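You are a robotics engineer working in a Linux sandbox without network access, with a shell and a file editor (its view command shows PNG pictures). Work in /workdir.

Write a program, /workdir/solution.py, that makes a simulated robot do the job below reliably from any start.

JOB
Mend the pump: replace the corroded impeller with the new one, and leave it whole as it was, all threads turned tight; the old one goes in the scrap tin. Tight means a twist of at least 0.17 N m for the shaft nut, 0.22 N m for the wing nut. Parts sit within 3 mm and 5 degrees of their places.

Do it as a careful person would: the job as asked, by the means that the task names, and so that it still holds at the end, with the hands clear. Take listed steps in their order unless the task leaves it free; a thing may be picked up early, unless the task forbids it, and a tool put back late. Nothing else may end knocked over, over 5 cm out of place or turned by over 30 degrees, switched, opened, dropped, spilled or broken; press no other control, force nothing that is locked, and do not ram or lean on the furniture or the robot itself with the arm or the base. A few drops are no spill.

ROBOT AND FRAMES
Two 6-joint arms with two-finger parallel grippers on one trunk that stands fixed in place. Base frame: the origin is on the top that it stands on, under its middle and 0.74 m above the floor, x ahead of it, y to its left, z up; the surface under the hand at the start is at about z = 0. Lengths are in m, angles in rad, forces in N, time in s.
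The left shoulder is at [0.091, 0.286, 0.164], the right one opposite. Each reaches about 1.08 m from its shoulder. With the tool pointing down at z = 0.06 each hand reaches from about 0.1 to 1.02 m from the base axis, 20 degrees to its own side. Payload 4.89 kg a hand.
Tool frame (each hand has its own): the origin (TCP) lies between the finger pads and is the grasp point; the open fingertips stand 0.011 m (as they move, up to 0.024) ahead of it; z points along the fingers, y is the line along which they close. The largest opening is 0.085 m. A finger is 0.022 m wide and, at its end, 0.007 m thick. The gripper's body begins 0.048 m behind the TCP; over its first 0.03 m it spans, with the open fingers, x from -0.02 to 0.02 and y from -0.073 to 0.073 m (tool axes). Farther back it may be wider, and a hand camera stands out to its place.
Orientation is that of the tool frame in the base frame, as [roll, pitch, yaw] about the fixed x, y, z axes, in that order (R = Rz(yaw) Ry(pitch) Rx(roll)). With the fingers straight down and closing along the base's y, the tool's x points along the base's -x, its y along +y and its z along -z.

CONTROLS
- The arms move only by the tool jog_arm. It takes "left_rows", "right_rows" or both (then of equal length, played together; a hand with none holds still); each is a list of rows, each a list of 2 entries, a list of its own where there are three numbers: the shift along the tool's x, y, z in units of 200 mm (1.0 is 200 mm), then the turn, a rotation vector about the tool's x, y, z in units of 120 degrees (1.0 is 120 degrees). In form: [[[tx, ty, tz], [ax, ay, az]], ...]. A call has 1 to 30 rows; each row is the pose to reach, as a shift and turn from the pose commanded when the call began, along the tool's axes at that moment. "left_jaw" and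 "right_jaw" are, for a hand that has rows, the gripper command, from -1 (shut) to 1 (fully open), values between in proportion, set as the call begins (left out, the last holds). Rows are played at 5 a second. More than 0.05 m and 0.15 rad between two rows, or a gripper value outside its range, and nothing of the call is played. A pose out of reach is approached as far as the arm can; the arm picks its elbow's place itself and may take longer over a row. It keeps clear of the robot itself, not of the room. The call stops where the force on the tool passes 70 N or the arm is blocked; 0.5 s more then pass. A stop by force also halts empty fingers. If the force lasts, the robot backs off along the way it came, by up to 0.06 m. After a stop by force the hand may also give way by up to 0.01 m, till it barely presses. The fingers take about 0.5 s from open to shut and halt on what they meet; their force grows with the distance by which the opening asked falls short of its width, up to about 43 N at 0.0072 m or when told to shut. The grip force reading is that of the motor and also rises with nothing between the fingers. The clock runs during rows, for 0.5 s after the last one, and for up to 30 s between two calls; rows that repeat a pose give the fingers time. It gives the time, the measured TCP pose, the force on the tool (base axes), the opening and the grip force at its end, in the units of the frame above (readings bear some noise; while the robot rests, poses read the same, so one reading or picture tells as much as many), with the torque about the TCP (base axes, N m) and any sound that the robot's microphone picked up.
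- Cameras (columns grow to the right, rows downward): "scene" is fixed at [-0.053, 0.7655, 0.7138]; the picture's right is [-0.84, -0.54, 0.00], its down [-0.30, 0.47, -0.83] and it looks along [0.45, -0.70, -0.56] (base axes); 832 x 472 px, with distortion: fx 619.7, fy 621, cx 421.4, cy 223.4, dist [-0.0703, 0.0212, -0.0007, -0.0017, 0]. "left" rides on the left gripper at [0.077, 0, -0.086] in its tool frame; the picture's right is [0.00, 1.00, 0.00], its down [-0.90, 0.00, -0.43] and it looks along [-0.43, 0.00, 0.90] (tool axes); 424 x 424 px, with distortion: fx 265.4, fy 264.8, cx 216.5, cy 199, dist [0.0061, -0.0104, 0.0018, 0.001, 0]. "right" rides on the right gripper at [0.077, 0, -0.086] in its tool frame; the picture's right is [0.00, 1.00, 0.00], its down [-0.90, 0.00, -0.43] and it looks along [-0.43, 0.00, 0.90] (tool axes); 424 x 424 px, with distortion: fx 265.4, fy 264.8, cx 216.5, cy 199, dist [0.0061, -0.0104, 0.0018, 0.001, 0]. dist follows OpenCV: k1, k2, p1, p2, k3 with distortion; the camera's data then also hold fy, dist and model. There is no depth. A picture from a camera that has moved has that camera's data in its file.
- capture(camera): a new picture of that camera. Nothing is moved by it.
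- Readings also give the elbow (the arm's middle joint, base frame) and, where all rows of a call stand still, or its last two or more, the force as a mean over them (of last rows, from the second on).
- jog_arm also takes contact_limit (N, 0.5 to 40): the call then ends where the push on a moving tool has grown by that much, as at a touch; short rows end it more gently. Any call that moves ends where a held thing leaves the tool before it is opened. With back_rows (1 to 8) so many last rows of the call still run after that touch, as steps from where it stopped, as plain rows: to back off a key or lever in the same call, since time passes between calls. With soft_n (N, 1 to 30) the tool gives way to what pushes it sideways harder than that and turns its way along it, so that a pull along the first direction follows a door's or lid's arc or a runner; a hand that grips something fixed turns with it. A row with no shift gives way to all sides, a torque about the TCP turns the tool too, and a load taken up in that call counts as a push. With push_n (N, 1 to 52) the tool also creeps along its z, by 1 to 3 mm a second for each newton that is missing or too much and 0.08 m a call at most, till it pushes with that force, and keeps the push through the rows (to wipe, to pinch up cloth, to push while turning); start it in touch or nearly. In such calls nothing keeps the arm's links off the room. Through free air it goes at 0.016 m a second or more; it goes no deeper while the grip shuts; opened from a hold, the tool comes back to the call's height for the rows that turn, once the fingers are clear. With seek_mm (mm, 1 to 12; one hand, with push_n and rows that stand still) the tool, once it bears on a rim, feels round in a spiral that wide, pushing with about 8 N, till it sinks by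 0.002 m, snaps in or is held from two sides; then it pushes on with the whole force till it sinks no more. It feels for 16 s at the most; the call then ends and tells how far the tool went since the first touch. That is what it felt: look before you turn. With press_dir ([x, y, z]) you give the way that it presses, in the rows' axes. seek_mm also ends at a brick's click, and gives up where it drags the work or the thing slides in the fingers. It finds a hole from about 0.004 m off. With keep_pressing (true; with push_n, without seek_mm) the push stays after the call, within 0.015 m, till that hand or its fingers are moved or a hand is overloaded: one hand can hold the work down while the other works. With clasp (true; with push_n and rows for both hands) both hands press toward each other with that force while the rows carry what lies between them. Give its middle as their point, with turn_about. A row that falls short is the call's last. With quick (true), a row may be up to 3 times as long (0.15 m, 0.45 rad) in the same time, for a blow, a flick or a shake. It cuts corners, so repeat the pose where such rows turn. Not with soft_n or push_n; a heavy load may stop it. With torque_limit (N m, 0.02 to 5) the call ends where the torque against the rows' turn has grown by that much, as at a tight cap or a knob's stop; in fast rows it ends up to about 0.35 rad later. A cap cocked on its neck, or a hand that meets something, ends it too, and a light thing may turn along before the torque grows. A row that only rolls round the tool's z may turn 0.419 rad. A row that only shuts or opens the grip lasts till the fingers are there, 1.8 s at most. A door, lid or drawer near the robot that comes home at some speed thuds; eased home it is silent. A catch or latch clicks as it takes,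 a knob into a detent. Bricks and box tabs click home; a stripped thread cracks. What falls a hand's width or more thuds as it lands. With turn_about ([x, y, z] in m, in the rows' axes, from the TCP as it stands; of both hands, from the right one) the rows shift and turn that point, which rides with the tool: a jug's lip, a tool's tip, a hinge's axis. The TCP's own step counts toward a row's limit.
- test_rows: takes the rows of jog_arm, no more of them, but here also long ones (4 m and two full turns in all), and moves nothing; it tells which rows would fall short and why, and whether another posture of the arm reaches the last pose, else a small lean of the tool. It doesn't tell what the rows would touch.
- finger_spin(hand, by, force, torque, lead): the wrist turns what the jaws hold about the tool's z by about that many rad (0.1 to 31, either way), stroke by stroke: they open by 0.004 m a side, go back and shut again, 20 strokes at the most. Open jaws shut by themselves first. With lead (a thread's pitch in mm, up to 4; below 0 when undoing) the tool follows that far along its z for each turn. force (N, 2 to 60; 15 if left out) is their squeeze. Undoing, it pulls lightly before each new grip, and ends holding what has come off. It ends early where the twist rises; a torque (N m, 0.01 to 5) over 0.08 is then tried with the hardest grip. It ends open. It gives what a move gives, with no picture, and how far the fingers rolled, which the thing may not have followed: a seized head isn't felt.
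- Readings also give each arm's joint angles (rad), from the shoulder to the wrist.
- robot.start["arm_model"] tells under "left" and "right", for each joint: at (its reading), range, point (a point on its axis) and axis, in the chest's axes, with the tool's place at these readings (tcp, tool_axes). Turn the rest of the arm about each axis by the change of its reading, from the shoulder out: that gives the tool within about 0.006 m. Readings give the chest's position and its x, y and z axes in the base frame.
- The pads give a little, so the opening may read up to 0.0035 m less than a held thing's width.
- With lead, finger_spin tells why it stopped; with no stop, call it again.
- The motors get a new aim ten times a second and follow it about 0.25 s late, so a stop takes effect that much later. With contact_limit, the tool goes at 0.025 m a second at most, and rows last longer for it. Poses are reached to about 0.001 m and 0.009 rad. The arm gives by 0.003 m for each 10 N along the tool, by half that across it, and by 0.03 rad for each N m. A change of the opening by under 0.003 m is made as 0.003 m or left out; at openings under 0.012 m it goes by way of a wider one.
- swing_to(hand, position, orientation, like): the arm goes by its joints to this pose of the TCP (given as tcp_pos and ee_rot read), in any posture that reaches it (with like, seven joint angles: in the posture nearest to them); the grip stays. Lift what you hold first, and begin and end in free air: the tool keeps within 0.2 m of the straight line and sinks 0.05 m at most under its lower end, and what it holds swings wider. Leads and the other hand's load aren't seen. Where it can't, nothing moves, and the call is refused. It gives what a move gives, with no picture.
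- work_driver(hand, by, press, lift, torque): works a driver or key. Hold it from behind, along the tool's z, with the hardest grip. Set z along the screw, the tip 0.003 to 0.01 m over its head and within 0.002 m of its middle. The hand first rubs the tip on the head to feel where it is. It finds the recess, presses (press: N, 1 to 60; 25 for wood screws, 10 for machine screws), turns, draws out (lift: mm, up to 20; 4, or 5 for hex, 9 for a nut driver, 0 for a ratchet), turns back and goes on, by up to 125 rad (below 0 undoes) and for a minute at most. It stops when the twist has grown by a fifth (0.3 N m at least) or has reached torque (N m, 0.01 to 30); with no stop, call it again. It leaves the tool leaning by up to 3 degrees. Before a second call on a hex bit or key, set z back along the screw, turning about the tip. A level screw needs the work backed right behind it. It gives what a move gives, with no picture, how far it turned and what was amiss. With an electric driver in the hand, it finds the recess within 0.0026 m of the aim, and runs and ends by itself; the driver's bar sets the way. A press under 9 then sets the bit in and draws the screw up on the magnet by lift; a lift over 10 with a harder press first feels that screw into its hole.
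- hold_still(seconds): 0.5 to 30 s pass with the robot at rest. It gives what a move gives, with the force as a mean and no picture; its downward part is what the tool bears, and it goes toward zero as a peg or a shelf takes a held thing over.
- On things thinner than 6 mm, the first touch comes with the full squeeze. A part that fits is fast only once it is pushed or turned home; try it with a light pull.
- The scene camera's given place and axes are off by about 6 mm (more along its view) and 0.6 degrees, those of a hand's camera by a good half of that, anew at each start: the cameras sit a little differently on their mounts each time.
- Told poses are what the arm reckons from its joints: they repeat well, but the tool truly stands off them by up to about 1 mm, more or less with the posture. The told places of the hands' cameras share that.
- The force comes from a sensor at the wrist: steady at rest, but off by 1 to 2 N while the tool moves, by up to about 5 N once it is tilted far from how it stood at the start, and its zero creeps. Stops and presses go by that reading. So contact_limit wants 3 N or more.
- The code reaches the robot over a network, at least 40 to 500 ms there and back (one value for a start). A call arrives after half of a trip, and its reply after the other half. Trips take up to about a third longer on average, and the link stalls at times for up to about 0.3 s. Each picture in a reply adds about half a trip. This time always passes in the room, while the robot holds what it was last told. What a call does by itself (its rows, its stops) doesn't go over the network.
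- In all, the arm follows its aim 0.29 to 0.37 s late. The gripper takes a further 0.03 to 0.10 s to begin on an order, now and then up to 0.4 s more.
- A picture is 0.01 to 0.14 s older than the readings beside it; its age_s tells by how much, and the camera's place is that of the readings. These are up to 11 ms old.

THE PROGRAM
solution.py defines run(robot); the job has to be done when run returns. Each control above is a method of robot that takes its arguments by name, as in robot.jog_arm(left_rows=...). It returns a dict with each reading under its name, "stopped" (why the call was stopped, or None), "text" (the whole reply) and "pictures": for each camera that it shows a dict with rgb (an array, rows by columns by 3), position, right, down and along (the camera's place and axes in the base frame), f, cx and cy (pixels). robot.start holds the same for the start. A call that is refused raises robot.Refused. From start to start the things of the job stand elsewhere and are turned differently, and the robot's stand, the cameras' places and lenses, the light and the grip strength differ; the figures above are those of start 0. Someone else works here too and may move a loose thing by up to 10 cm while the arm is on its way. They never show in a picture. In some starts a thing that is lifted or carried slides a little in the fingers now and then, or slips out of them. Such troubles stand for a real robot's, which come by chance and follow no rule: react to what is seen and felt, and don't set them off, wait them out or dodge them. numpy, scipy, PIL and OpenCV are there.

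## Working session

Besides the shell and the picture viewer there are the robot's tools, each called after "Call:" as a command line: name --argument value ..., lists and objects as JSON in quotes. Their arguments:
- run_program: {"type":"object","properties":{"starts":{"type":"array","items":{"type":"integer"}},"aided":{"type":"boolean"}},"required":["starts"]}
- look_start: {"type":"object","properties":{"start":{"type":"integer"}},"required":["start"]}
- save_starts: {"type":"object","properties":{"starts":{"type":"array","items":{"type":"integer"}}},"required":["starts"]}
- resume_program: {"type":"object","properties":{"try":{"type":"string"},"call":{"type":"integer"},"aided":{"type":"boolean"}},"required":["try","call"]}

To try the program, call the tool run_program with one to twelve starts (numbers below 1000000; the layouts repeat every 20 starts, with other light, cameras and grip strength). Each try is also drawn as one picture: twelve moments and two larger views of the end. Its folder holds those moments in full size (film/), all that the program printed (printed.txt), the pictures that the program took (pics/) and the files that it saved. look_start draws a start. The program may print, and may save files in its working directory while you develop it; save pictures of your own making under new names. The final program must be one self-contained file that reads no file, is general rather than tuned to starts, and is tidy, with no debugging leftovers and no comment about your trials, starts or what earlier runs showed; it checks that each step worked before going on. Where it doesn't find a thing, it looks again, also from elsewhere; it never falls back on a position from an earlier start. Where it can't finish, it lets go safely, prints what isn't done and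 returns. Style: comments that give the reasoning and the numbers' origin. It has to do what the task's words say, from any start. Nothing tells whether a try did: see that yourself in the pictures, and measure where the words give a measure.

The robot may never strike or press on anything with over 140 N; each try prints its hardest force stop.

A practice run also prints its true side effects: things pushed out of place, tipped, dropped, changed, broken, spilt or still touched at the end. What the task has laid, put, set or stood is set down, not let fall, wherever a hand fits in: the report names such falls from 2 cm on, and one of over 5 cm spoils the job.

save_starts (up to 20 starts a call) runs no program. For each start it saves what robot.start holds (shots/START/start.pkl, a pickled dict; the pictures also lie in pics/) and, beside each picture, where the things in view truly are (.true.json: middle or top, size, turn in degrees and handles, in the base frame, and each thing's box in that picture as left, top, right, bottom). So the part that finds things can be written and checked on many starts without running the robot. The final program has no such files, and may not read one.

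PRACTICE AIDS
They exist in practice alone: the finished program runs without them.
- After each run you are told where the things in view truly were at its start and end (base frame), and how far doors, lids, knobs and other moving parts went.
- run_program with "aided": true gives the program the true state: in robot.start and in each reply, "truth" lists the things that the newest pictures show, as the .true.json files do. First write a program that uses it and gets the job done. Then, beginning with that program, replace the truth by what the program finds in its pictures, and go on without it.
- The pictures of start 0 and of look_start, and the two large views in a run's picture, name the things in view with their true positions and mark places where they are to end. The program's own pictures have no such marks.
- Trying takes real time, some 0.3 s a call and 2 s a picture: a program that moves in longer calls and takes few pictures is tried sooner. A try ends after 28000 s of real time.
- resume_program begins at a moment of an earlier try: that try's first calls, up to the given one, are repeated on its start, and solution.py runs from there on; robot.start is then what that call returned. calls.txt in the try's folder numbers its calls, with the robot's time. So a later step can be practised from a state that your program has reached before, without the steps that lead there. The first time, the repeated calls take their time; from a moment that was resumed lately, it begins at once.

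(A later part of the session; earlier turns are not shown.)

```bash
cd /workdir && cat src/d_bench.py src/e_arm.py && sed -n 1,250p src/f_job.py
```

```text
# ------------------------------------------------------------------------- room on the bench

def bench_pixels(view):
    """Where a picture shows bare bench: wide, smooth stretches of its brown. The leaflet's paper
    can turn brownish in warm light, but is paler and cut up by print."""
    soft = cv2.GaussianBlur(view.image, (0, 0), 1.0) + 10
    red, green, blue = np.moveaxis(soft, -1, 0)
    warmth = 1 - blue / red
    brown = (warmth > 0.1) & (red > green) & (green > blue) & (red > 65)
    if brown.any():
        brown &= warmth > 0.6 * np.median(warmth[brown])
    slope = np.hypot(cv2.Sobel(soft, -1, 1, 0), cv2.Sobel(soft, -1, 0, 1)) / (8 * soft)
    plain = (brown & (slope.mean(-1) < 0.035)).astype(np.uint8)
    plain = cv2.morphologyEx(plain, cv2.MORPH_OPEN, np.ones((5, 5), np.uint8))
    _, labels, stats, _ = cv2.connectedComponentsWithStats(plain, connectivity=4)
    return (labels > 0) & (stats[labels, cv2.CC_STAT_AREA] > 3000)


class Bench:
    """How high things stand on the bench. Space through which a picture shows bare bench is
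    empty; what is never seen through counts as solid."""

    CELL, LAYER, LAYERS = 0.01, 0.02, 15  # only the wall behind it is taller than these 0.3 m
    CORNER = np.array([-0.2, -0.55, 0.0])

    def __init__(self, views, pump, loose):
        """loose lists things that may be moved, and are therefore left out of the map."""
        cells = np.moveaxis(np.mgrid[:105, :130, :self.LAYERS], 0, -1)
        points = self.CORNER + cells * [self.CELL, self.CELL, self.LAYER]
        empty = np.zeros(cells.shape[:3], bool)
        for view in views:
            pixels = view.project(points)
            seen = view.sees(points, pixels)
            col, row = np.round(pixels[seen]).astype(int).T
            empty[seen] |= bench_pixels(view)[row, col]
        standing = ~np.maximum.accumulate(empty, -1)
        # Only the pump is seen from enough sides to make out what overhangs, as its spout does.
        # Its body ends under 0.17 m; the parts on it are no fixtures.
        solid = np.where(apart(points, pump) < 0.125, ~empty & (points[..., 2] < 0.17), standing)
        solid = np.maximum.accumulate(solid[..., ::-1], -1)[..., ::-1]
        for thing in loose:
            solid &= ((apart(points, thing.place) > thing.kind.radius + self.CELL)
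                      | (apart(points, pump) < 0.095))
        self.spots = points[:, :, 0].reshape(-1, 3)
        self.wall = points[empty[..., 0].sum(1) >= 10, 0, 0, 0].max()  # x where bare bench ends
        self.free = np.stack([distance_transform_edt(~solid[..., k]) * self.CELL
                              for k in range(self.LAYERS)], -1) - self.CELL / 2

    def gap(self, columns, posts):
        """The least level distance from upright cylinders (x, y, foot, radius; the last axis but
        one lists those of one body) to the map and to posts (x, y, top, radius)."""
        foot = columns[..., 2] - 0.012  # to pass over a thing, leave a finger's breadth
        layer = np.maximum(foot // self.LAYER, 0)
        cell = np.moveaxis((columns[..., :2] - self.CORNER[:2]) / self.CELL, -1, 0)
        gap = map_coordinates(self.free, [*cell, layer], order=1, mode="nearest")
        gap = np.where(layer < self.LAYERS, gap, self.wall - columns[..., 0])
        for post in posts:
            gap = np.where(foot < post[2], np.minimum(gap, apart(columns, post) - post[3]), gap)
        return (gap - columns[..., 3]).min(-1)

    def clearance(self, places, posts):
        """The gap round each of the places."""
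        return self.gap((places @ np.eye(3, 4))[..., None, :], posts)


# ------------------------------------------------------------------------------------ motion

class Arm:
    """Drives one arm to poses given in the base frame. A pose of the hand is a place, a yaw and
    a lean about the line along which the fingers close."""

    def __init__(self, robot, side):
        self.robot, self.side = robot, side
        self.hand = 1 if side == "left" else -1  # the arms are mirror images
        self.base = at_height(robot.start["arm_model"][side]["point"][0], 0.0)
        self.read(robot.start)
        self.take_measured_pose()
        # The camera is kept in the tool frame, so that eye and hand share one reckoning.
        camera = robot.start["pictures"][side]
        self.eye = (camera["position"] - self.tcp) @ self.axes
        self.eye_axes = self.axes.T @ np.transpose([camera[k] for k in ("right", "down", "along")])

    def read(self, reply):
        self.tcp, angles, self.force, torque, self.joints = (
            np.array(reply[f"{self.side}_{name}"], float)
            for name in ("tcp_pos", "ee_rot", "ft_force", "wrist_torque", "joint angles"))
        self.axes = Rotation.from_euler("xyz", angles).as_matrix()
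        self.twist, self.opening = torque[2], reply[f"{self.side}_gripper_width"]

    def take_measured_pose(self):
        """Rows count from the commanded pose (origin), which a stop sets to the measured one. The
        wrist's joint tells which full turn the yaw is in."""
        self.aim, self.origin, self.origin_axes, self.settled = self.tcp, self.tcp, self.axes, 0
        rough = self.hand * (self.joints[6] - self.joints[0])
        self.yaw = rough + wrap(yaw_of(self.axes) - rough)
        lean = np.arcsin(self.axes[:, 2] @ heading(self.yaw))
        self.lean = lean if abs(lean) > 0.03 else 0.0

    def settle(self):
        """After a stop under load, the origin is known to a millimetre or two only. Readings in
        free air show where it is; their running mean averages out the joints' sticking."""
        self.settled += 1
        self.origin = self.origin + (self.tcp - self.origin) / self.settled
        turn = Rotation.from_matrix(self.axes @ self.origin_axes.T).as_rotvec()
        self.origin_axes = rot(turn / self.settled) @ self.origin_axes

    def polar(self, place):
        offset = place - self.base
        return np.arctan2(offset[..., 1], offset[..., 0]), apart(place, self.base)

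    def skew(self, radius):
        """The angle from the wrist's bearing to the arm's plane, which is 0.133 m beside it."""
        return self.hand * np.arcsin(0.133 / np.maximum(radius, 0.134))

    def plane(self, place):
        """The direction of the arm with its wrist over this place, which is also the yaw in the
        middle of the wrist's range."""
        bearing, radius = self.polar(place)
        return bearing + self.skew(radius)

    def path(self, place, yaw, lean, step=0.04, turn=0.14, within=None):
        """Poses from the last one on. The wrist swings round the arm's base, so that it never
        passes close to it, nor is the arm turned further than at either end; it may be drawn in
        to within a radius meanwhile. The default step and turn are just what a row may do."""
        stops = [np.array([*self.polar(wrist_of(*pose)), pose[0][2], *pose[1:]])
                 for pose in ((self.aim, self.yaw, self.lean), (place, yaw, lean))]
        if within:
            stops[1:1] = [np.r_[bearing + self.skew(radius) - self.skew(min(radius, within)),
                                min(radius, within), rest] for bearing, radius, *rest in stops]
        points = []
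        for start, end in zip(stops, stops[1:]):
            change = end - start
            length = np.linalg.norm(change[:3] * [max(start[1], end[1]), 1, 1])
            length += WRIST * np.hypot(change[3] * max(abs(lean), abs(self.lean)), change[4])
            count = int(max(length / step, np.hypot(*change[3:]) / turn)) + 1
            points.extend(np.linspace(start, end, count + 1)[1:])
        return [(self.base + radius * heading(bearing) + WRIST * np.sin(lean) * heading(yaw)
                 + z * UP, yaw, lean) for bearing, radius, z, yaw, lean in points]

    def rows(self, poses):
        rows, turn = [], np.zeros(3)
        for place, yaw, lean in poses:
            short = Rotation.from_matrix(self.origin_axes.T @ hand_axes(yaw, lean)).as_rotvec()
            long = short - 2 * PI * unit(short + 1e-12)  # the same turn, past half a circle
            turn = min(short, long, key=lambda vector: np.linalg.norm(vector - turn))
            shift = (place - self.origin) @ self.origin_axes
            rows.append([(shift / 0.2).tolist(), (turn / np.radians(120)).tolist()])
        return {f"{self.side}_rows": rows}

    def play(self, poses, opening=None, **options):
        """Goes through the poses, five a second; returns why it stopped short, or None."""
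        if opening is not None:
            options[f"{self.side}_jaw"] = min(2 * opening / FULLY_OPEN - 1, 1.0)
        for first in range(0, len(poses), 30):
            batch = poses[first:first + 30]
            reply = self.robot.jog_arm(**self.rows(batch), **options)
            self.read(reply)
            if reply["stopped"] or "out of reach" in reply["text"]:
                self.take_measured_pose()
                return reply["stopped"] or "a pose is out of reach"
            self.aim, self.yaw, self.lean = batch[-1]
            self.origin, self.origin_axes = self.aim, hand_axes(self.yaw, self.lean)
        return None

    def move(self, place=None, yaw=None, lean=None, step=0.04, turn=0.14, within=None, wait=0,
             **options):
        """Moves the hand, after wait rows for the fingers; what is left out stays as it is.
        Returns whether a contact or torque limit ended the move."""
        now = (self.aim, self.yaw, self.lean)
        goal = [old if new is None else new for old, new in zip(now, (place, yaw, lean))]
        poses = self.path(*goal, step, turn, within)
        stop = self.play([now] * wait + poses + poses[-1:], **options)
        if stop and "asked" not in stop:  # only the limits that were asked for are no mishap
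            raise Setback(stop)
        return bool(stop)

    def glide(self, *pose, **options):
        """A move that ends in free air."""
        if self.move(*pose, **options):
            raise Setback("the hand met something on its way")
        self.settle()

    def rise(self, height, **options):
        self.glide(self.aim + height * UP, **options)

    def grip(self, opening):
        self.move(wait=1, opening=opening)

    def stroke(self, place, yaw, opening, turn=0.43, **options):
        """Sets the fingers, then rolls the hand; by default as fast as the wrist may."""
        return self.move(place, yaw, turn=turn, wait=2, opening=opening, quick=True, **options)
# --------------------------------------------------------------------------------------- job

# Camera stations (x, y, yaw) that show the bench in reach from several sides, high over it all.
SURVEY = [(0.38, 0.12, 0.0), (0.38, 0.12, PI / 2), (0.36, -0.2, PI / 2), (0.36, -0.2, 0.0),
          (0.38, 0.0, -PI / 2), (0.36, -0.15, -PI), (0.22, 0.08, -PI), (0.22, 0.08, -PI / 2),
          (0.22, 0.08, PI / 2)]
SURVEY_HEIGHT = 0.46
SURVEY_MIDDLE, SURVEY_HALF = np.array([0.3, 0.1, 0.0]), 0.5

# The hand as upright cylinders (x, y, z of the foot in the tool frame, radius): linkage, knuckles,
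# body and camera.
HAND = [(0, 0.04, -0.02, 0.022), (0, -0.04, -0.02, 0.022), (0, 0.05, -0.048, 0.025),
        (0, -0.05, -0.048, 0.025), (0, 0, -0.048, 0.042), (0.077, 0, -0.06, 0.035)]
# The wrist's motors likewise: back square to the hand, to the arm's left, down, radius.
WRIST_JOINTS = np.array([(0, 0, 0.06, 0.05), (0.1, 0, 0.06, 0.055), (0.15, 0, 0.045, 0.045),
                         (0.1, 0.13, 0.06, 0.06)])
# The wrist's distance from the arm's base. Any nearer, the arm can't fold down to the bench.
REACH = (0.26, 0.82)
EASY_REACH = (0.29, 0.72)  # leaves some to spare, and lets the hand rise to the survey's height
ROLL = 2.95        # the wrist rolls 3.05 either way
LEANS = (0.0, 0.2, -0.2, 0.4, -0.4, 0.6, -0.6)
LEAN_LIMITS = (-0.9, 0.6)  # any further, and the wrist or the camera meets the bench
OVER_ALL = 0.39    # the height at which the hand clears all but the wall
HOVER = 0.05       # over the grip: the part shows between the fingers, which clear all parts
SEEN = 0.35        # the agreement from which a thing counts as seen,
STILL_THERE = 0.2  # and that which will do just where it is expected
PULL = 0.003       # aiming this much too high pulls on a nut with up to 10 N
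TRIES = 10

# Tries to get a part over its studs or shaft, which leave it about 1 mm of play:
# (mm along the tool's x, mm along its y, turns in units of the part's own play).
NUDGES = [(0, 0, 0), (0.9, 0, 0), (-0.9, 0, 0), (0, 0, 1), (0, 0, -1), (0, 0.8, 0), (0, -0.8, 0),
          (0, 0, 2), (0, 0, -2), (1.2, 1, 0), (-1.2, -1, 0), (1.2, -1, 0), (-1.2, 1, 0),
          (2, 0, 0), (-2, 0, 0), (0, 0, 3), (0, 0, -3)]


class Job:
    def __init__(self, robot):
        self.robot, self.arm = robot, Arm(robot, "left")
        self.mount = np.zeros(7)
        self.pump = self.pump_yaw = self.tin = self.bench = self.swing = None
        self.things = []
        self.fixtures = []  # posts (x, y, top, radius) that the map of the bench lacks
        self.blocked = []   # poses in which the hand failed to take a thing
        self.held = self.hold = None  # the thing in the fingers, and its pose in the tool frame
        self.to_do = ["finding the things"]

    # ---- looking

    def look(self):
        picture = self.robot.capture(camera="left")["pictures"]["left"]
        return View(picture, self.arm, self.mount, self.pump)

    def look_from(self, place, yaw):
        self.arm.glide(place, yaw, 0.0, step=0.07, turn=0.3, quick=True,
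                       opening=None if self.held else FULLY_OPEN)
        return self.look()

    def survey(self, turn=0.0):
        self.arm.glide(at_height(self.arm.aim, SURVEY_HEIGHT))
        return [self.look_from(np.array([x, y, SURVEY_HEIGHT]), yaw + turn) for x, y, yaw in SURVEY]

    def measure_pump(self, survey):
        """Finds the pump, and learns from it how the camera sits on the hand: an error of the
        mount shifts the pump to opposite sides in pictures from opposite yaws."""
        rough, _ = search(survey, COVER.outline, SURVEY_MIDDLE + COVER.seat * UP, SURVEY_HALF,
                          coarse=2.5)
        if agreement(survey, COVER.outline, np.eye(3), rough) < 0.05:
            raise Setback("the pump is nowhere to be seen")
        self.arm.glide(at_height(rough, SURVEY_HEIGHT), step=0.07, quick=True)
        close = [self.look_from(at_height(rough, 0.25), self.arm.plane(rough) + turn)
                 for turn in (2.35, 0.8, -0.8, -2.35)]
        apparent = [search([view], COVER.outline, rough, 0.02)[0][:2] for view in close]
        system = np.vstack([np.c_[np.eye(2), -view.tool[:2, :2]] for view in close])
        start = np.linalg.lstsq(system, np.concatenate(apparent), rcond=None)[0]
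        shift = close[0].told_axes.T @ close[0].tool[:, :2] @ start[2:]

        def pose(x, view):
            view.correct(x[3:])
            return rot_z(x[2]), at_height(x, COVER.seat)

        views = survey + close
        spread = [0.002, 0.002, 0.05] + [0.003] * 3 + [0.006] * 3 + [0.004]
        x = fit(views, COVER.outline, pose, [*start[:2], 0, *shift, 0, 0, 0, 0], spread,
                (5, 4, 3, 2))
        for view in views:
            pose(x, view)
        x[2] = max(np.arange(-PI / 3, PI / 3, 0.015),
                   key=lambda yaw: agreement(close, STUDS, rot_z(yaw), at_height(x, COVER.seat)))
        edges = np.vstack([COVER.outline, STUDS])
        x = fit(views, edges, pose, x, spread)
        for view in views:
            axes, place = pose(x, view)
        if agreement(close, edges, axes, place) < SEEN:
            raise Setback("the pump is not where it seemed to be")
        self.pump, self.pump_yaw, self.mount = at_height(place, 0.0), x[2], x[3:]
        return close

    def look_round(self, place):
        """Pictures of a place from three sides, taken from the nearest spot in reach where the
        hand is clear of the wall and of all else that is tall."""
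        spots = self.bench.spots
        gap = self.bench.clearance(spots + 0.3 * UP, self.fixtures)
        spots = spots[self.in_reach(spots) & (gap > 0.11)]
        over = spots[apart(spots, place).argmin()]
        yaws = self.arm.plane(over) + np.linspace(1.6, -1.6, 17)
        z = self.clear_height([(over, yaw, 0.0) for yaw in yaws], FULLY_OPEN,
                              0.3 if apart(place, self.pump) < 0.12 else 0.2)
        self.travel(at_height(over, z), yaws[0])
        return [self.look_from(at_height(over, z), yaw) for yaw in yaws[::8]]

    def others(self, thing):
        """The posts of the other parts, whose hubs and rims can look just like this thing's. No nut
        comes to rest on a hub, so for a nut the hubs reach higher."""
        parts = [other for other in self.things if other not in (thing, self.held, self.tin)]
        hubs = [part.posts[0] + [0, 0, 0.03, 0] for part in parts if thing.kind in THREADS]
        return hubs + [post for part in parts for post in part.posts]

    def ruled_out(self, thing, views, places):
        """Where a thing can't be: in the motor, in the housing's wall or ears, or in another part,
        unless it is on its own seat. A wing nut, whose few edges are matched by much else, is only
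        where two pictures show brass."""
        radius, z = apart(places, self.pump), places[..., 2]
        taken = np.where(z < 0.1, radius < 0.055, (radius > 0.045) & (z < 0.15))
        taken |= inside(places, self.others(thing)) & ~thing.over_seat(places)
        if thing.kind is WING_NUT:
            taken |= sum(view.shows_brass(places + 0.008 * UP) for view in views) < 2
        return taken

    def guess(self, thing, views, centre, half):
        """Where within half of centre the thing's outline shows best."""
        yaws = np.arange(0, TIN.period, 0.06) if thing.kind is TIN else (thing.yaw,)
        return search(views, thing.kind.outline, centre, half, yaws,
                      taken=lambda places: half > 0.02 and self.ruled_out(thing, views, places))

    def vetted(self, thing, views, matches):
        """The best of the matches; one may have crept to where the thing can't be."""
        wrong = self.ruled_out(thing, views, np.array([found.place for found in matches]))
        return best(found._replace(score=0.0) if void else found
                    for found, void in zip(matches, wrong))

    def see(self, thing, views, half=0.012, least=STILL_THERE):
        """Looks for the thing at its height, within half of where it was, and notes where it is.
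        That place is tried too, since the outline alone may take a foot's rim for a top's."""
        guesses = (self.guess(thing, views, thing.place, half), (thing.place, thing.yaw))
        found = best(match(views, thing.kind, *guess, thing.tilt) for guess in guesses)
        moved = apart(found.place, thing.place) > 0.004
        if found.score < (min(SEEN, thing.kind.telling) if moved else least):
            return False
        thing.place, thing.yaw = at_height(found.place, thing.place[2]), found.yaw
        return True

    def match_standing(self, thing, views, regions):
        """The best match for an upright thing in any of the regions (centre, half). All but the
        nuts, which are too small to tell, are also tried aslant."""
        slants = (0.0,) if thing.kind in (TIN, *THREADS) else (0.0, 0.2)
        guesses = [self.guess(thing, views, *region) for region in regions]
        return self.vetted(thing, views, [match(views, thing.kind, *guess, rise=0.004, slant=slant)
                                          for guess in guesses for slant in slants])

    def match_on_pump(self, thing, views):
        """The best match on the pump, back on the seat or anywhere else. Much there is round and of
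        a nut's size, and nothing hides a nut there, so it has to show better than on the bench."""
        regions = [(thing.seat + z * UP, 0.004) for z in np.arange(0, thing.kind.entry, 0.005)]
        if thing.kind is not SHAFT_NUT:  # beside its shaft, that one is felt for
            regions += [(self.pump + z * UP, 0.09) for z in np.arange(IMPELLER.seat, 0.2, 0.007)]
        found = self.match_standing(thing, views, regions)
        return found._replace(score=0.8 * found.score) if thing.kind in THREADS else found

    def match_fallen(self, nut, kind, views, centre, half):
        """The best match for a nut that lies on bare bench. Of two directions that look alike, the
        one nearer to the last known is taken."""
        yaws = nut.yaw + np.arange(-kind.period / 2, kind.period / 2 + 0.1, 0.2)
        guess = search(views, kind.outline, at_height(centre, 0.0), half, yaws,
                       taken=lambda places: self.ruled_out(nut, views, places)
                       | (self.bench.clearance(places, self.others(nut)) < 0.005))
        return self.vetted(nut, views, [match(views, kind, *guess, rise=0.002)])

    def locate(self, thing, views, centre, half):
        """A match for each way in which the thing may lie within half of centre, the likeliest
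        first. It may rest on another thing; the levels are as far apart as a match can bridge."""
        levels = np.arange(0.0, 0.001 if thing.kind is TIN else 0.035, 0.008)
        regions = [(at_height(centre, z), half) for z in levels]
        matches = [self.match_standing(thing, views, regions)]
        matches += [self.match_fallen(thing, kind, views, centre, half)
                    for kind in FALLEN if kind.standing is thing.kind]
        if thing.kind is not TIN and apart(centre, self.pump) < half + 0.09:
            matches.append(self.match_on_pump(thing, views))
        return sorted(matches, key=lambda found: -found.certainty)

    def leads(self, thing):
        yield from self.locate(thing, self.look_round(thing.place), thing.place, 0.16)
        self.travel(SURVEY_MIDDLE + SURVEY_HEIGHT * UP, 0.0)
        yield from self.locate(thing, self.survey(), SURVEY_MIDDLE, SURVEY_HALF)

    def find(self, thing):
        """Looks for a thing that is not where it was: round that place, then all over. Each lead
        is followed up from near by, till one is certain."""
        thing.kind, thing.place = thing.kind.standing or thing.kind, at_height(thing.place, 0.0)
        matches = []
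        for lead in self.leads(thing):
            if lead.score > 0 and all(apart(lead.place, found.place) > 0.01 for found in matches):
                matches.append(self.locate(thing, self.look_round(lead.place), lead.place, 0.04)[0])
                if matches[-1].certainty >= 1:
                    break
        else:
            if thing.kind is SHAFT_NUT and self.fish_out(thing):
                self.find(thing)
                return
        least = 0.5 if thing.kind is WING_NUT else 0.75  # its brass vouches for a wing nut
        if all(found.certainty < least for found in matches):
            raise GiveUp(f"the {thing.name} is nowhere to be seen lying so that it can be taken")
        _, thing.kind, thing.place, thing.yaw, thing.tilt = best(matches)
        floor = thing.kind.seat if thing.fitted else 0.0
        if thing.place[2] < floor + 0.002:  # heights are seen to about a millimetre
            thing.place = at_height(thing.place, floor)

    def take_stock(self):
        """Finds the pump, the tin and the new impeller, and maps the bench."""
        survey, trouble = [], None
        for turn in (0.0, 0.3, 0.6):
            survey += self.survey(turn)
            self.things = []
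            try:
                close = self.measure_pump(survey)
                for name, kind in (("scrap tin", TIN), ("new impeller", IMPELLER)):
                    thing = Thing(name, kind, SURVEY_MIDDLE)
                    if not self.see(thing, survey, SURVEY_HALF):
                        raise Setback(f"the {name} is nowhere to be seen")
                    self.things.append(thing)
                self.bench = Bench(survey + close, self.pump, self.things)
                return self.things
            except Setback as setback:
                trouble = setback
        raise GiveUp(trouble)

    # ---- keeping clear

    def posts(self, spare=None):
        """The fixtures, the things and the places kept for them, as (x, y, top, radius)."""
        things = [thing for thing in self.things if thing not in (spare, self.held)]
        return (self.fixtures + [post for thing in things for post in thing.posts]
                + [(*thing.berth[:2], thing.kind.height, thing.kind.radius)
                   for thing in things if thing.berth is not None])

    def in_reach(self, wrists, limits=EASY_REACH):
        """Whether the arm can hold its wrist over these places."""
        reach = apart(wrists, self.arm.base)
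        return ((reach > limits[0]) & (reach < limits[1]) & (self.arm.plane(wrists) < self.swing)
                & (wrists[..., 0] < self.bench.wall - 0.05))
```

```bash
cd /workdir && sed -n 250,600p src/f_job.py
```

```text
                & (wrists[..., 0] < self.bench.wall - 0.05))

    def room(self, poses, spare=None):
        """The gap round the hand, its load and the wrist at each (place, yaw, lean, opening)."""
        load = [(*self.hold[1], self.held.kind.radius)] if self.held else []
        bodies = []
        for place, yaw, lean, opening in poses:
            fingers = [(x, side * (opening / 2 + 0.005), fingertip(opening), 0.008)
                       for x in (0.005, -0.005) for side in (1, -1)]
            shape, axes = np.array(HAND + fingers + load), hand_axes(yaw, lean)
            wrist = wrist_of(place, yaw, lean)
            left = heading(self.arm.plane(wrist) + PI / 2)
            back = unit(np.cross(left, axes[:, 2]))
            joints = wrist + WRIST_JOINTS[:, :3] @ [back, left, -UP]
            bodies.append(np.r_[np.c_[place + shape[:, :3] @ axes.T, shape[:, 3]],
                                np.c_[joints, WRIST_JOINTS[:, 3]]])
        return self.bench.gap(np.array(bodies), self.posts(spare))

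    def have_room(self, poses, opening, z):
        return self.room([(at_height(place, z), yaw, lean, opening)
                          for place, yaw, lean in poses]).min() >= 0.01

    def clear_height(self, poses, opening, z):
        """The least height from z up at which all the poses have room."""
        while z < OVER_ALL and not self.have_room(poses, opening, z):
            z += 0.02
        return z

    def travel(self, place, yaw, lean=0.0, opening=None):
        """Up, across at the lowest height that has room all the way, and down; by feel where the
        room is not sure. The hand draws back from the wall if it needs the room to turn."""
        arm, widest = self.arm, max(opening or 0, self.arm.opening)
        pace = {} if self.held else {"turn": 0.3, "quick": True}
        for within in (None, 0.45, 0.3):
            way = arm.path(place, yaw, lean, step=0.015, within=within)
            if self.have_room(way, widest, OVER_ALL):
                break
        else:
            pace = {"contact_limit": 8}
        low = self.clear_height(way[-1:], widest, place[2])
        z = self.clear_height(way, widest, max(arm.aim[2], low))
        if z > arm.aim[2] + 0.001:
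            arm.glide(at_height(arm.aim, z))
        arm.glide(at_height(place, z), yaw, lean, opening=opening, within=within, **pace)
        if z > low + 0.001:
            arm.glide(at_height(place, low))
        if low > place[2] + 0.001:
            arm.glide(place, step=0.005, contact_limit=8)

    def was_blocked(self, place, yaw, lean):
        return any(apart(place, other) < 0.008 and abs(wrap(yaw - other_yaw, PI)) < 0.4
                   and apart(lean * heading(yaw), other_lean * heading(other_yaw)) < 0.15
                   for other, other_yaw, other_lean in self.blocked)

    def roomiest(self, poses, spare=None):
        """Of the poses in reach, the one with the most room; where several have room for sure,
        one that leans, opens and turns little. Returns the pose and its room."""
        arm, reachable = self.arm, []
        for pose in poses:
            wrist = wrist_of(*pose[:3])
            if (self.in_reach(wrist, REACH) and abs(pose[1] - arm.plane(wrist)) < ROLL
                    and not self.was_blocked(*pose[:3])):
                reachable.append(pose)
        if not reachable:
            return None, -np.inf
        room = self.room(reachable, spare)
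        yaws, leans, openings = np.transpose([pose[1:] for pose in reachable])
        bother = 0.3 * np.abs(leans) + 4 * openings + 0.002 * np.abs(yaws - arm.yaw)
        score = np.where(room > 0, 1 + np.minimum(room, 0.04) - bother, room - bother / 20)
        return reachable[score.argmax()], room[score.argmax()]

    def ways_to_leave(self, place):
        """The poses in which the hand stands the held thing upright at this place."""
        axes, offset = self.hold
        lean, opening = -np.arcsin(axes[0, 2]), self.arm.opening + SLACK
        return [(place - hand_axes(yaw, lean) @ offset, yaw, lean, opening)
                for yaw in self.arm.yaw + np.arange(-24, 25) * PI / 12]

    def pose_to_leave(self, place, spare=None):
        pose, _ = self.roomiest(self.ways_to_leave(place), spare)
        if pose is None:
            raise Setback(f"the place for the {self.held.name} is out of reach")
        return pose[:3]

    def widest_swing(self, studs):
        """How far left the arm may turn before its shoulder, a cap of 0.065 m radius that stands
        0.15 m to the right of the arm's plane, comes within 0.015 m of the pump."""
        planes = np.arange(-1.0, 0.9, 0.01)
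        caps = self.arm.base + 0.15 * np.array([heading(plane - PI / 2) for plane in planes])
        gaps = [apart(caps, stud) - WING_NUT.radius for stud in studs]
        gap = np.min(gaps + [apart(caps, self.pump) - 0.062], 0) - 0.065
        return min(planes[gap < 0.015], default=planes[-1])

    def free_spot(self, thing):
        """A place for the thing on bare bench, near the pump but with room round it, where the
        hand can set it down and, upright, take it again. The map errs on the safe side, so on a
        crowded bench the barest margin will do."""
        arm, kind, spots = self.arm, thing.kind, self.bench.spots
        reach = apart(spots, arm.base)
        gap = self.bench.clearance(spots, self.posts(thing)) - kind.radius
        usable = self.in_reach(spots) & (spots[:, 0] > 0)
        cramped = spots[:, 0] < arm.base[0] + 0.12  # between the arms' bases
        # Room to spare, also up to the limits of reach, lets it be taken even if someone moves it.
        # The nuts need it most: the larger parts keep the hand's room free by their own size.
        spare = np.min([gap, reach - REACH[0], (self.swing - arm.plane(spots)) * reach + 0.04], 0)
        wanted = 0.1 if kind in THREADS else 0.03
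        cost = apart(spots, self.pump) - 8 * np.minimum(spare, wanted) + 0.3 * cramped
        for margin in (0.012, 0.006, 0.0):
            fitting = usable & (gap > margin + 0.003)
            for spot in spots[fitting][np.argsort(cost[fitting])]:
                poses = [(spot + kind.grip * UP, yaw, 0.0, kind.opening)
                         for yaw in np.arange(-PI, PI, PI / 6)]
                ways = [poses, self.ways_to_leave(spot)] if self.held else [poses]
                if all(self.roomiest(way, thing)[1] > margin for way in ways):
                    return spot
        raise GiveUp(f"there is no room for the {thing.name}")

    # ---- taking and leaving

    @staticmethod
    def grip_place(thing, yaw=0.0, lean=0.0):
        """Where the TCP grips a thing. One corner of a slanting fingertip dips, so the thing is
        taken nearer to that corner, which is kept as high as a square fingertip would be."""
        tip, up, axes = fingertip(thing.kind.width), thing.axes[:, 2], hand_axes(yaw, lean)
        slant = -up @ axes[:, 0]
        aside = 0.01 * slant
        dip = (0.011 - abs(aside)) * abs(slant)
        return thing.place + (thing.kind.grip - tip + dip) * up - axes @ [aside, 0, tip]

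    def grips(self, thing):
        """The poses in which the hand can take a loose thing. The fingers close square to its
        axis and follow most of its tilt, and the wrist has the range to turn it back as it sat.
        A fallen nut is best taken from the side of its top, leaning all the way; but any nut is
        gripped askew if there is no other room."""
        kind, up = thing.kind, thing.axes[:, 2]
        slant = max(0.62 - np.hypot(*thing.tilt), 0.2)
        poses = [(self.grip_place(thing, yaw, lean), yaw, lean, thing.width(yaw) + SLACK)
                 for yaw in thing.yaw + np.arange(-48, 48) * PI / 12
                 if abs(up @ heading(yaw + PI / 2)) < 0.1
                 and abs(self.mating_turn(thing, yaw)) < ROLL - 0.3
                 for lean in LEANS if -up @ hand_axes(yaw, lean)[:, 2] > np.cos(slant)]
        step = PI if kind.tipped and kind.period else PI / 2 if kind is WING_NUT else PI / 12
        square = [pose for pose in poses if abs(wrap(pose[1] - thing.yaw, step)) < 0.01]
        steep = [[(place, yaw, lean, opening) for place, yaw, lean, opening in square
                  if side * lean > 0.5 and side * kind.period * np.cos(yaw - thing.yaw) >= 0]
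                 for side in (1, -1) if kind.tipped]  # with the camera low, it can be turned most
        return next((some for some in (*steep, square) if self.roomiest(some, thing)[1] > 0), poses)

    def grasp(self, thing, yaw, lean=0.0):
        """From over the thing, feels its way down, shuts the fingers and sees that they have it.
        The opening alone has to tell if the hand leans, whose view is too flat, or if they turn a
        fallen nut as they close."""
        arm, place = self.arm, self.grip_place(thing, yaw, lean)
        arm.glide(at_height(place, arm.aim[2]), yaw, lean)
        arm.glide(place, step=0.005, contact_limit=6)
        arm.grip(0.0)
        least = 0.012 if thing.kind.tipped else thing.kind.width - 0.004
        fits = least < arm.opening < thing.width(yaw) + 0.004
        if not fits or not (self.see(thing, [self.look()], 0.005) or lean or thing.kind.tipped):
            raise Setback(f"the fingers did not close on the {thing.name}")

    def note_hold(self, thing):
        """The fingers centre what they hold along the line on which they close."""
        arm, self.held = self.arm, thing
        self.hold = arm.axes.T @ thing.axes, (thing.place - arm.tcp) @ arm.axes * [1, 0, 1]

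    def follow_hold(self):
        """Notes where the held thing is now; it is only ever looked at or left upright."""
        self.held.place = self.arm.tcp + self.arm.axes @ self.hold[1]
        self.held.yaw, self.held.tilt = yaw_of(self.arm.axes @ self.hold[0]), (0.0, 0.0)

    def still_held(self):
        return self.held and self.arm.opening > self.held.kind.width / 2

    def check_hold(self):
        """Measures how the thing sits in the fingers. One picture can't tell a slide along them
        from one across, so after more than a slight one the thing has to be taken anew. A wide
        part that has tilted shows it by agreeing only half as well as its usual 0.7 to 0.8."""
        thing, was = self.held, self.hold[1]
        self.follow_hold()
        seen = self.see(thing, [self.look()], 0.006, STILL_THERE if thing.kind in THREADS else 0.5)
        self.note_hold(thing)
        if not seen or np.linalg.norm(self.hold[1] - was) > 0.0015:
            raise Setback(f"the {thing.name} has slid in the fingers")

    def let_go(self):
        self.follow_hold()
        self.held = None
        self.arm.grip(self.arm.opening + SLACK)
        self.arm.rise(HOVER, step=0.015)

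    def pick_up(self, thing):
        """Takes a loose thing. It is looked at last from just over it, since it may have been
        moved while the hand was on its way. A pose that fails is not tried again."""
        for _ in range(TRIES):
            pose, _ = self.roomiest(self.grips(thing), thing)
            if pose is None:
                raise GiveUp(f"the {thing.name} is out of reach")
            place, yaw, lean, opening = pose
            was, was_yaw = thing.place, thing.yaw
            try:
                self.travel(place + HOVER * UP, yaw, lean, opening)
                if not self.see(thing, [self.look()]):
                    self.find(thing)
                elif apart(was, thing.place) < 0.004 and abs(thing.yaw - was_yaw) < 0.15:
                    self.grasp(thing, yaw + thing.yaw - was_yaw, lean)
                    self.note_hold(thing)
                    self.arm.rise(HOVER, step=0.005, contact_limit=15)
                    return
            except Setback:
                if not self.held:
                    self.blocked.append((place, yaw, lean))
                raise
        raise Setback(f"the {thing.name} does not stay in its place")

    def set_down(self, place, floor):
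        """Lowers the held thing till it rests, and lets go. The last 12 mm are slow, since it may
        have slid that far down the fingers; if it has tilted in them, its rim touches sooner."""
        arm, thing = self.arm, self.held
        if not arm.move(place + 0.012 * UP, step=0.005, contact_limit=4):
            arm.move(place - 0.008 * UP, step=0.0015, contact_limit=3)
        if not -0.006 < arm.tcp[2] - place[2] < 0.012 + 0.2 * thing.kind.radius:
            raise Setback(f"the {thing.name} found no level place to rest")
        self.let_go()
        thing.place = at_height(thing.place, floor)
        if not self.see(thing, [self.look()]):
            self.find(thing)

    def lay_down(self):
        """Sets the held thing down on the bench; a place where that fails is not tried again."""
        thing = self.held
        if thing.berth is None:
            thing.berth = self.free_spot(thing)
        try:
            place, yaw, lean = self.pose_to_leave(thing.berth)
            self.travel(place + HOVER * UP, yaw, lean)
            self.set_down(place, 0.0)
        except Setback:
            if self.still_held():
                self.fixtures.append((*thing.berth[:2], 0.0, thing.kind.radius))
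                thing.berth = None
            raise
        thing.berth = None

    def stand_up(self, nut):
        """Sets a fallen nut down with the hand leaning the other way, which turns it onto its foot,
        or from its head onto its side. The fingers' corner then dips 13 mm under their grip."""
        up = self.hold[0] @ rot([0.0, -nut.kind.tipped, 0.0]) @ UP
        lean = np.clip(np.arctan2(-up[0], -up[2]), *LEAN_LIMITS)
        axes = hand_axes(PI if lean > 0 else 0.0, lean).T
        self.hold = axes, (fingertip(nut.kind.width) - 0.004) * UP - 0.013 * axes[:, 2]
        nut.kind, nut.berth = nut.kind.standing, None
        self.lay_down()

    def scrap(self, thing):
        """Sets the held impeller down in the middle of the tin, wherever that is by now."""
        tin = self.tin
        for _ in range(TRIES):
            was = tin.place
            place, yaw, lean = self.pose_to_leave(was + TIN_FLOOR * UP, tin)
            self.travel(place + 2 * HOVER * UP, yaw, lean)
            if not self.see(tin, [self.look()], 0.13):
                self.find(tin)
            elif apart(was, tin.place) < 0.01:
                place = place + tin.place - was
                self.arm.glide(place + HOVER * UP)
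                self.set_down(place, TIN_FLOOR)
                self.arm.rise(HOVER)
                if self.see(tin, [self.look()]) and apart(thing.place, tin.place) < 0.025:
                    return
                break
        raise Setback(f"the {thing.name} does not lie in the tin")

    # ---- at the pump

    def hover_at_pump(self, thing, yaw):
        """Goes over a part on the pump, and sees how it is turned."""
        self.travel(self.grip_place(thing) + HOVER * UP, yaw, opening=thing.kind.opening)
        if not self.see(thing, [self.look()], 0.005):
            raise Setback(f"the {thing.name} is not to be seen on the pump")

    def mating_turn(self, thing, yaw):
        """For a hand that has the thing at this yaw: how far from the middle of its range the
        wrist rolls to turn the thing as it sat."""
        turn = yaw + thing.seat_yaw - thing.yaw - self.arm.plane(thing.seat)
        return wrap(turn, thing.kind.fits)

    def stroke_ends(self, nut):
        """The yaws between which a nut is turned, about the middle of the wrist's range."""
        plane, stroke = self.arm.plane(nut.seat), THREADS[nut.kind].stroke
        return plane - stroke / 2, plane + stroke / 2

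    def pulled_free(self, height):
        """With the hand aiming PULL over this height: has the nut come along? Its thread, if it
        is on it, holds the hand back."""
        return self.arm.tcp[2] > height + 0.6 * PULL and self.arm.force[2] > -3

    def unscrew(self, nut):
        """Turns a nut off its thread, and ends holding it clear of it."""
        arm, kind, thread = self.arm, nut.kind, THREADS[nut.kind]
        low, high = self.stroke_ends(nut)
        self.hover_at_pump(nut, low)
        nut.place = at_height(nut.seat, nut.place[2])
        self.grasp(nut, low + wrap(nut.yaw - low, PI) if kind.period else low)
        if nut.place[2] > kind.seat + thread.start / 2:  # fallen back on, it may jam unless lifted
            arm.move(arm.aim + PULL * UP, step=0.001)
        for _ in range(round(2 * thread.start / thread.lead)):
            risen = nut.place[2] - kind.seat + thread.pitch * (high - arm.yaw) / (2 * PI)
            nut.place, nut.yaw = nut.seat + min(risen, thread.start) * UP, high
            place, near_end = self.grip_place(nut), risen > thread.start / 2
            arm.stroke(place + near_end * PULL * UP, high, 0.0)
            if near_end and self.pulled_free(place[2]):
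                self.held, self.hold = nut, (arm.axes.T @ rot_z(high), kind.grip * UP)
                if not arm.move(place + 0.012 * UP, step=0.002, contact_limit=5):
                    arm.glide(place + (HOVER - thread.start) * UP, step=0.01)
                    return
                self.held = None
            arm.stroke(place, low, thread.opening)
            arm.settle()
        raise Setback(f"the {nut.name} does not come off")

    def lift_out(self, thing):
        """Lifts a loose part straight out of the pump. A seated impeller's square bore shows how
        the shaft stands; the shaft's end hides some of it, so the median of three looks counts."""
        yaw, seated = self.arm.plane(thing.seat), thing.place[2] < thing.kind.seat + 0.002
        self.hover_at_pump(thing, yaw)
        readings = [thing.yaw]
        self.grasp(thing, yaw)
        readings.append(thing.yaw)
        self.note_hold(thing)
        self.arm.rise(thing.kind.entry + 0.008, step=0.004, contact_limit=15)
        if thing.kind is IMPELLER and seated:
            self.follow_hold()
            self.see(thing, [self.look()], 0.005)
            thing.seat_yaw = np.median([*readings, thing.yaw])

    def fish_out(self, nut):
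        """Feels round the impeller's hub for a nut that may have fallen onto the vanes, at any
        angle, and lays it on the bench. Returns whether it was there. On this circle the fingers
        just pass between hub and housing, and they end 2 mm over the vanes."""
        arm, plane = self.arm, self.arm.plane(self.pump)
        for bearing in plane + np.arange(-PI / 2, 1.6 * PI, 0.3):
            place = self.pump + 0.025 * heading(bearing) + 0.171 * UP
            self.travel(place + HOVER * UP, plane + wrap(bearing - plane, PI), opening=0.04)
            arm.move(place, step=0.004, contact_limit=4)
            if arm.tcp[2] < place[2] + 0.004:  # else a finger has come down on the nut
                arm.grip(0.0)
            arm.rise(HOVER, step=0.005, contact_limit=15)
            if 0.012 < arm.opening < 0.032:
                self.held, self.hold = nut, (arm.axes.T, nut.kind.grip * UP)
                self.lay_down()
```

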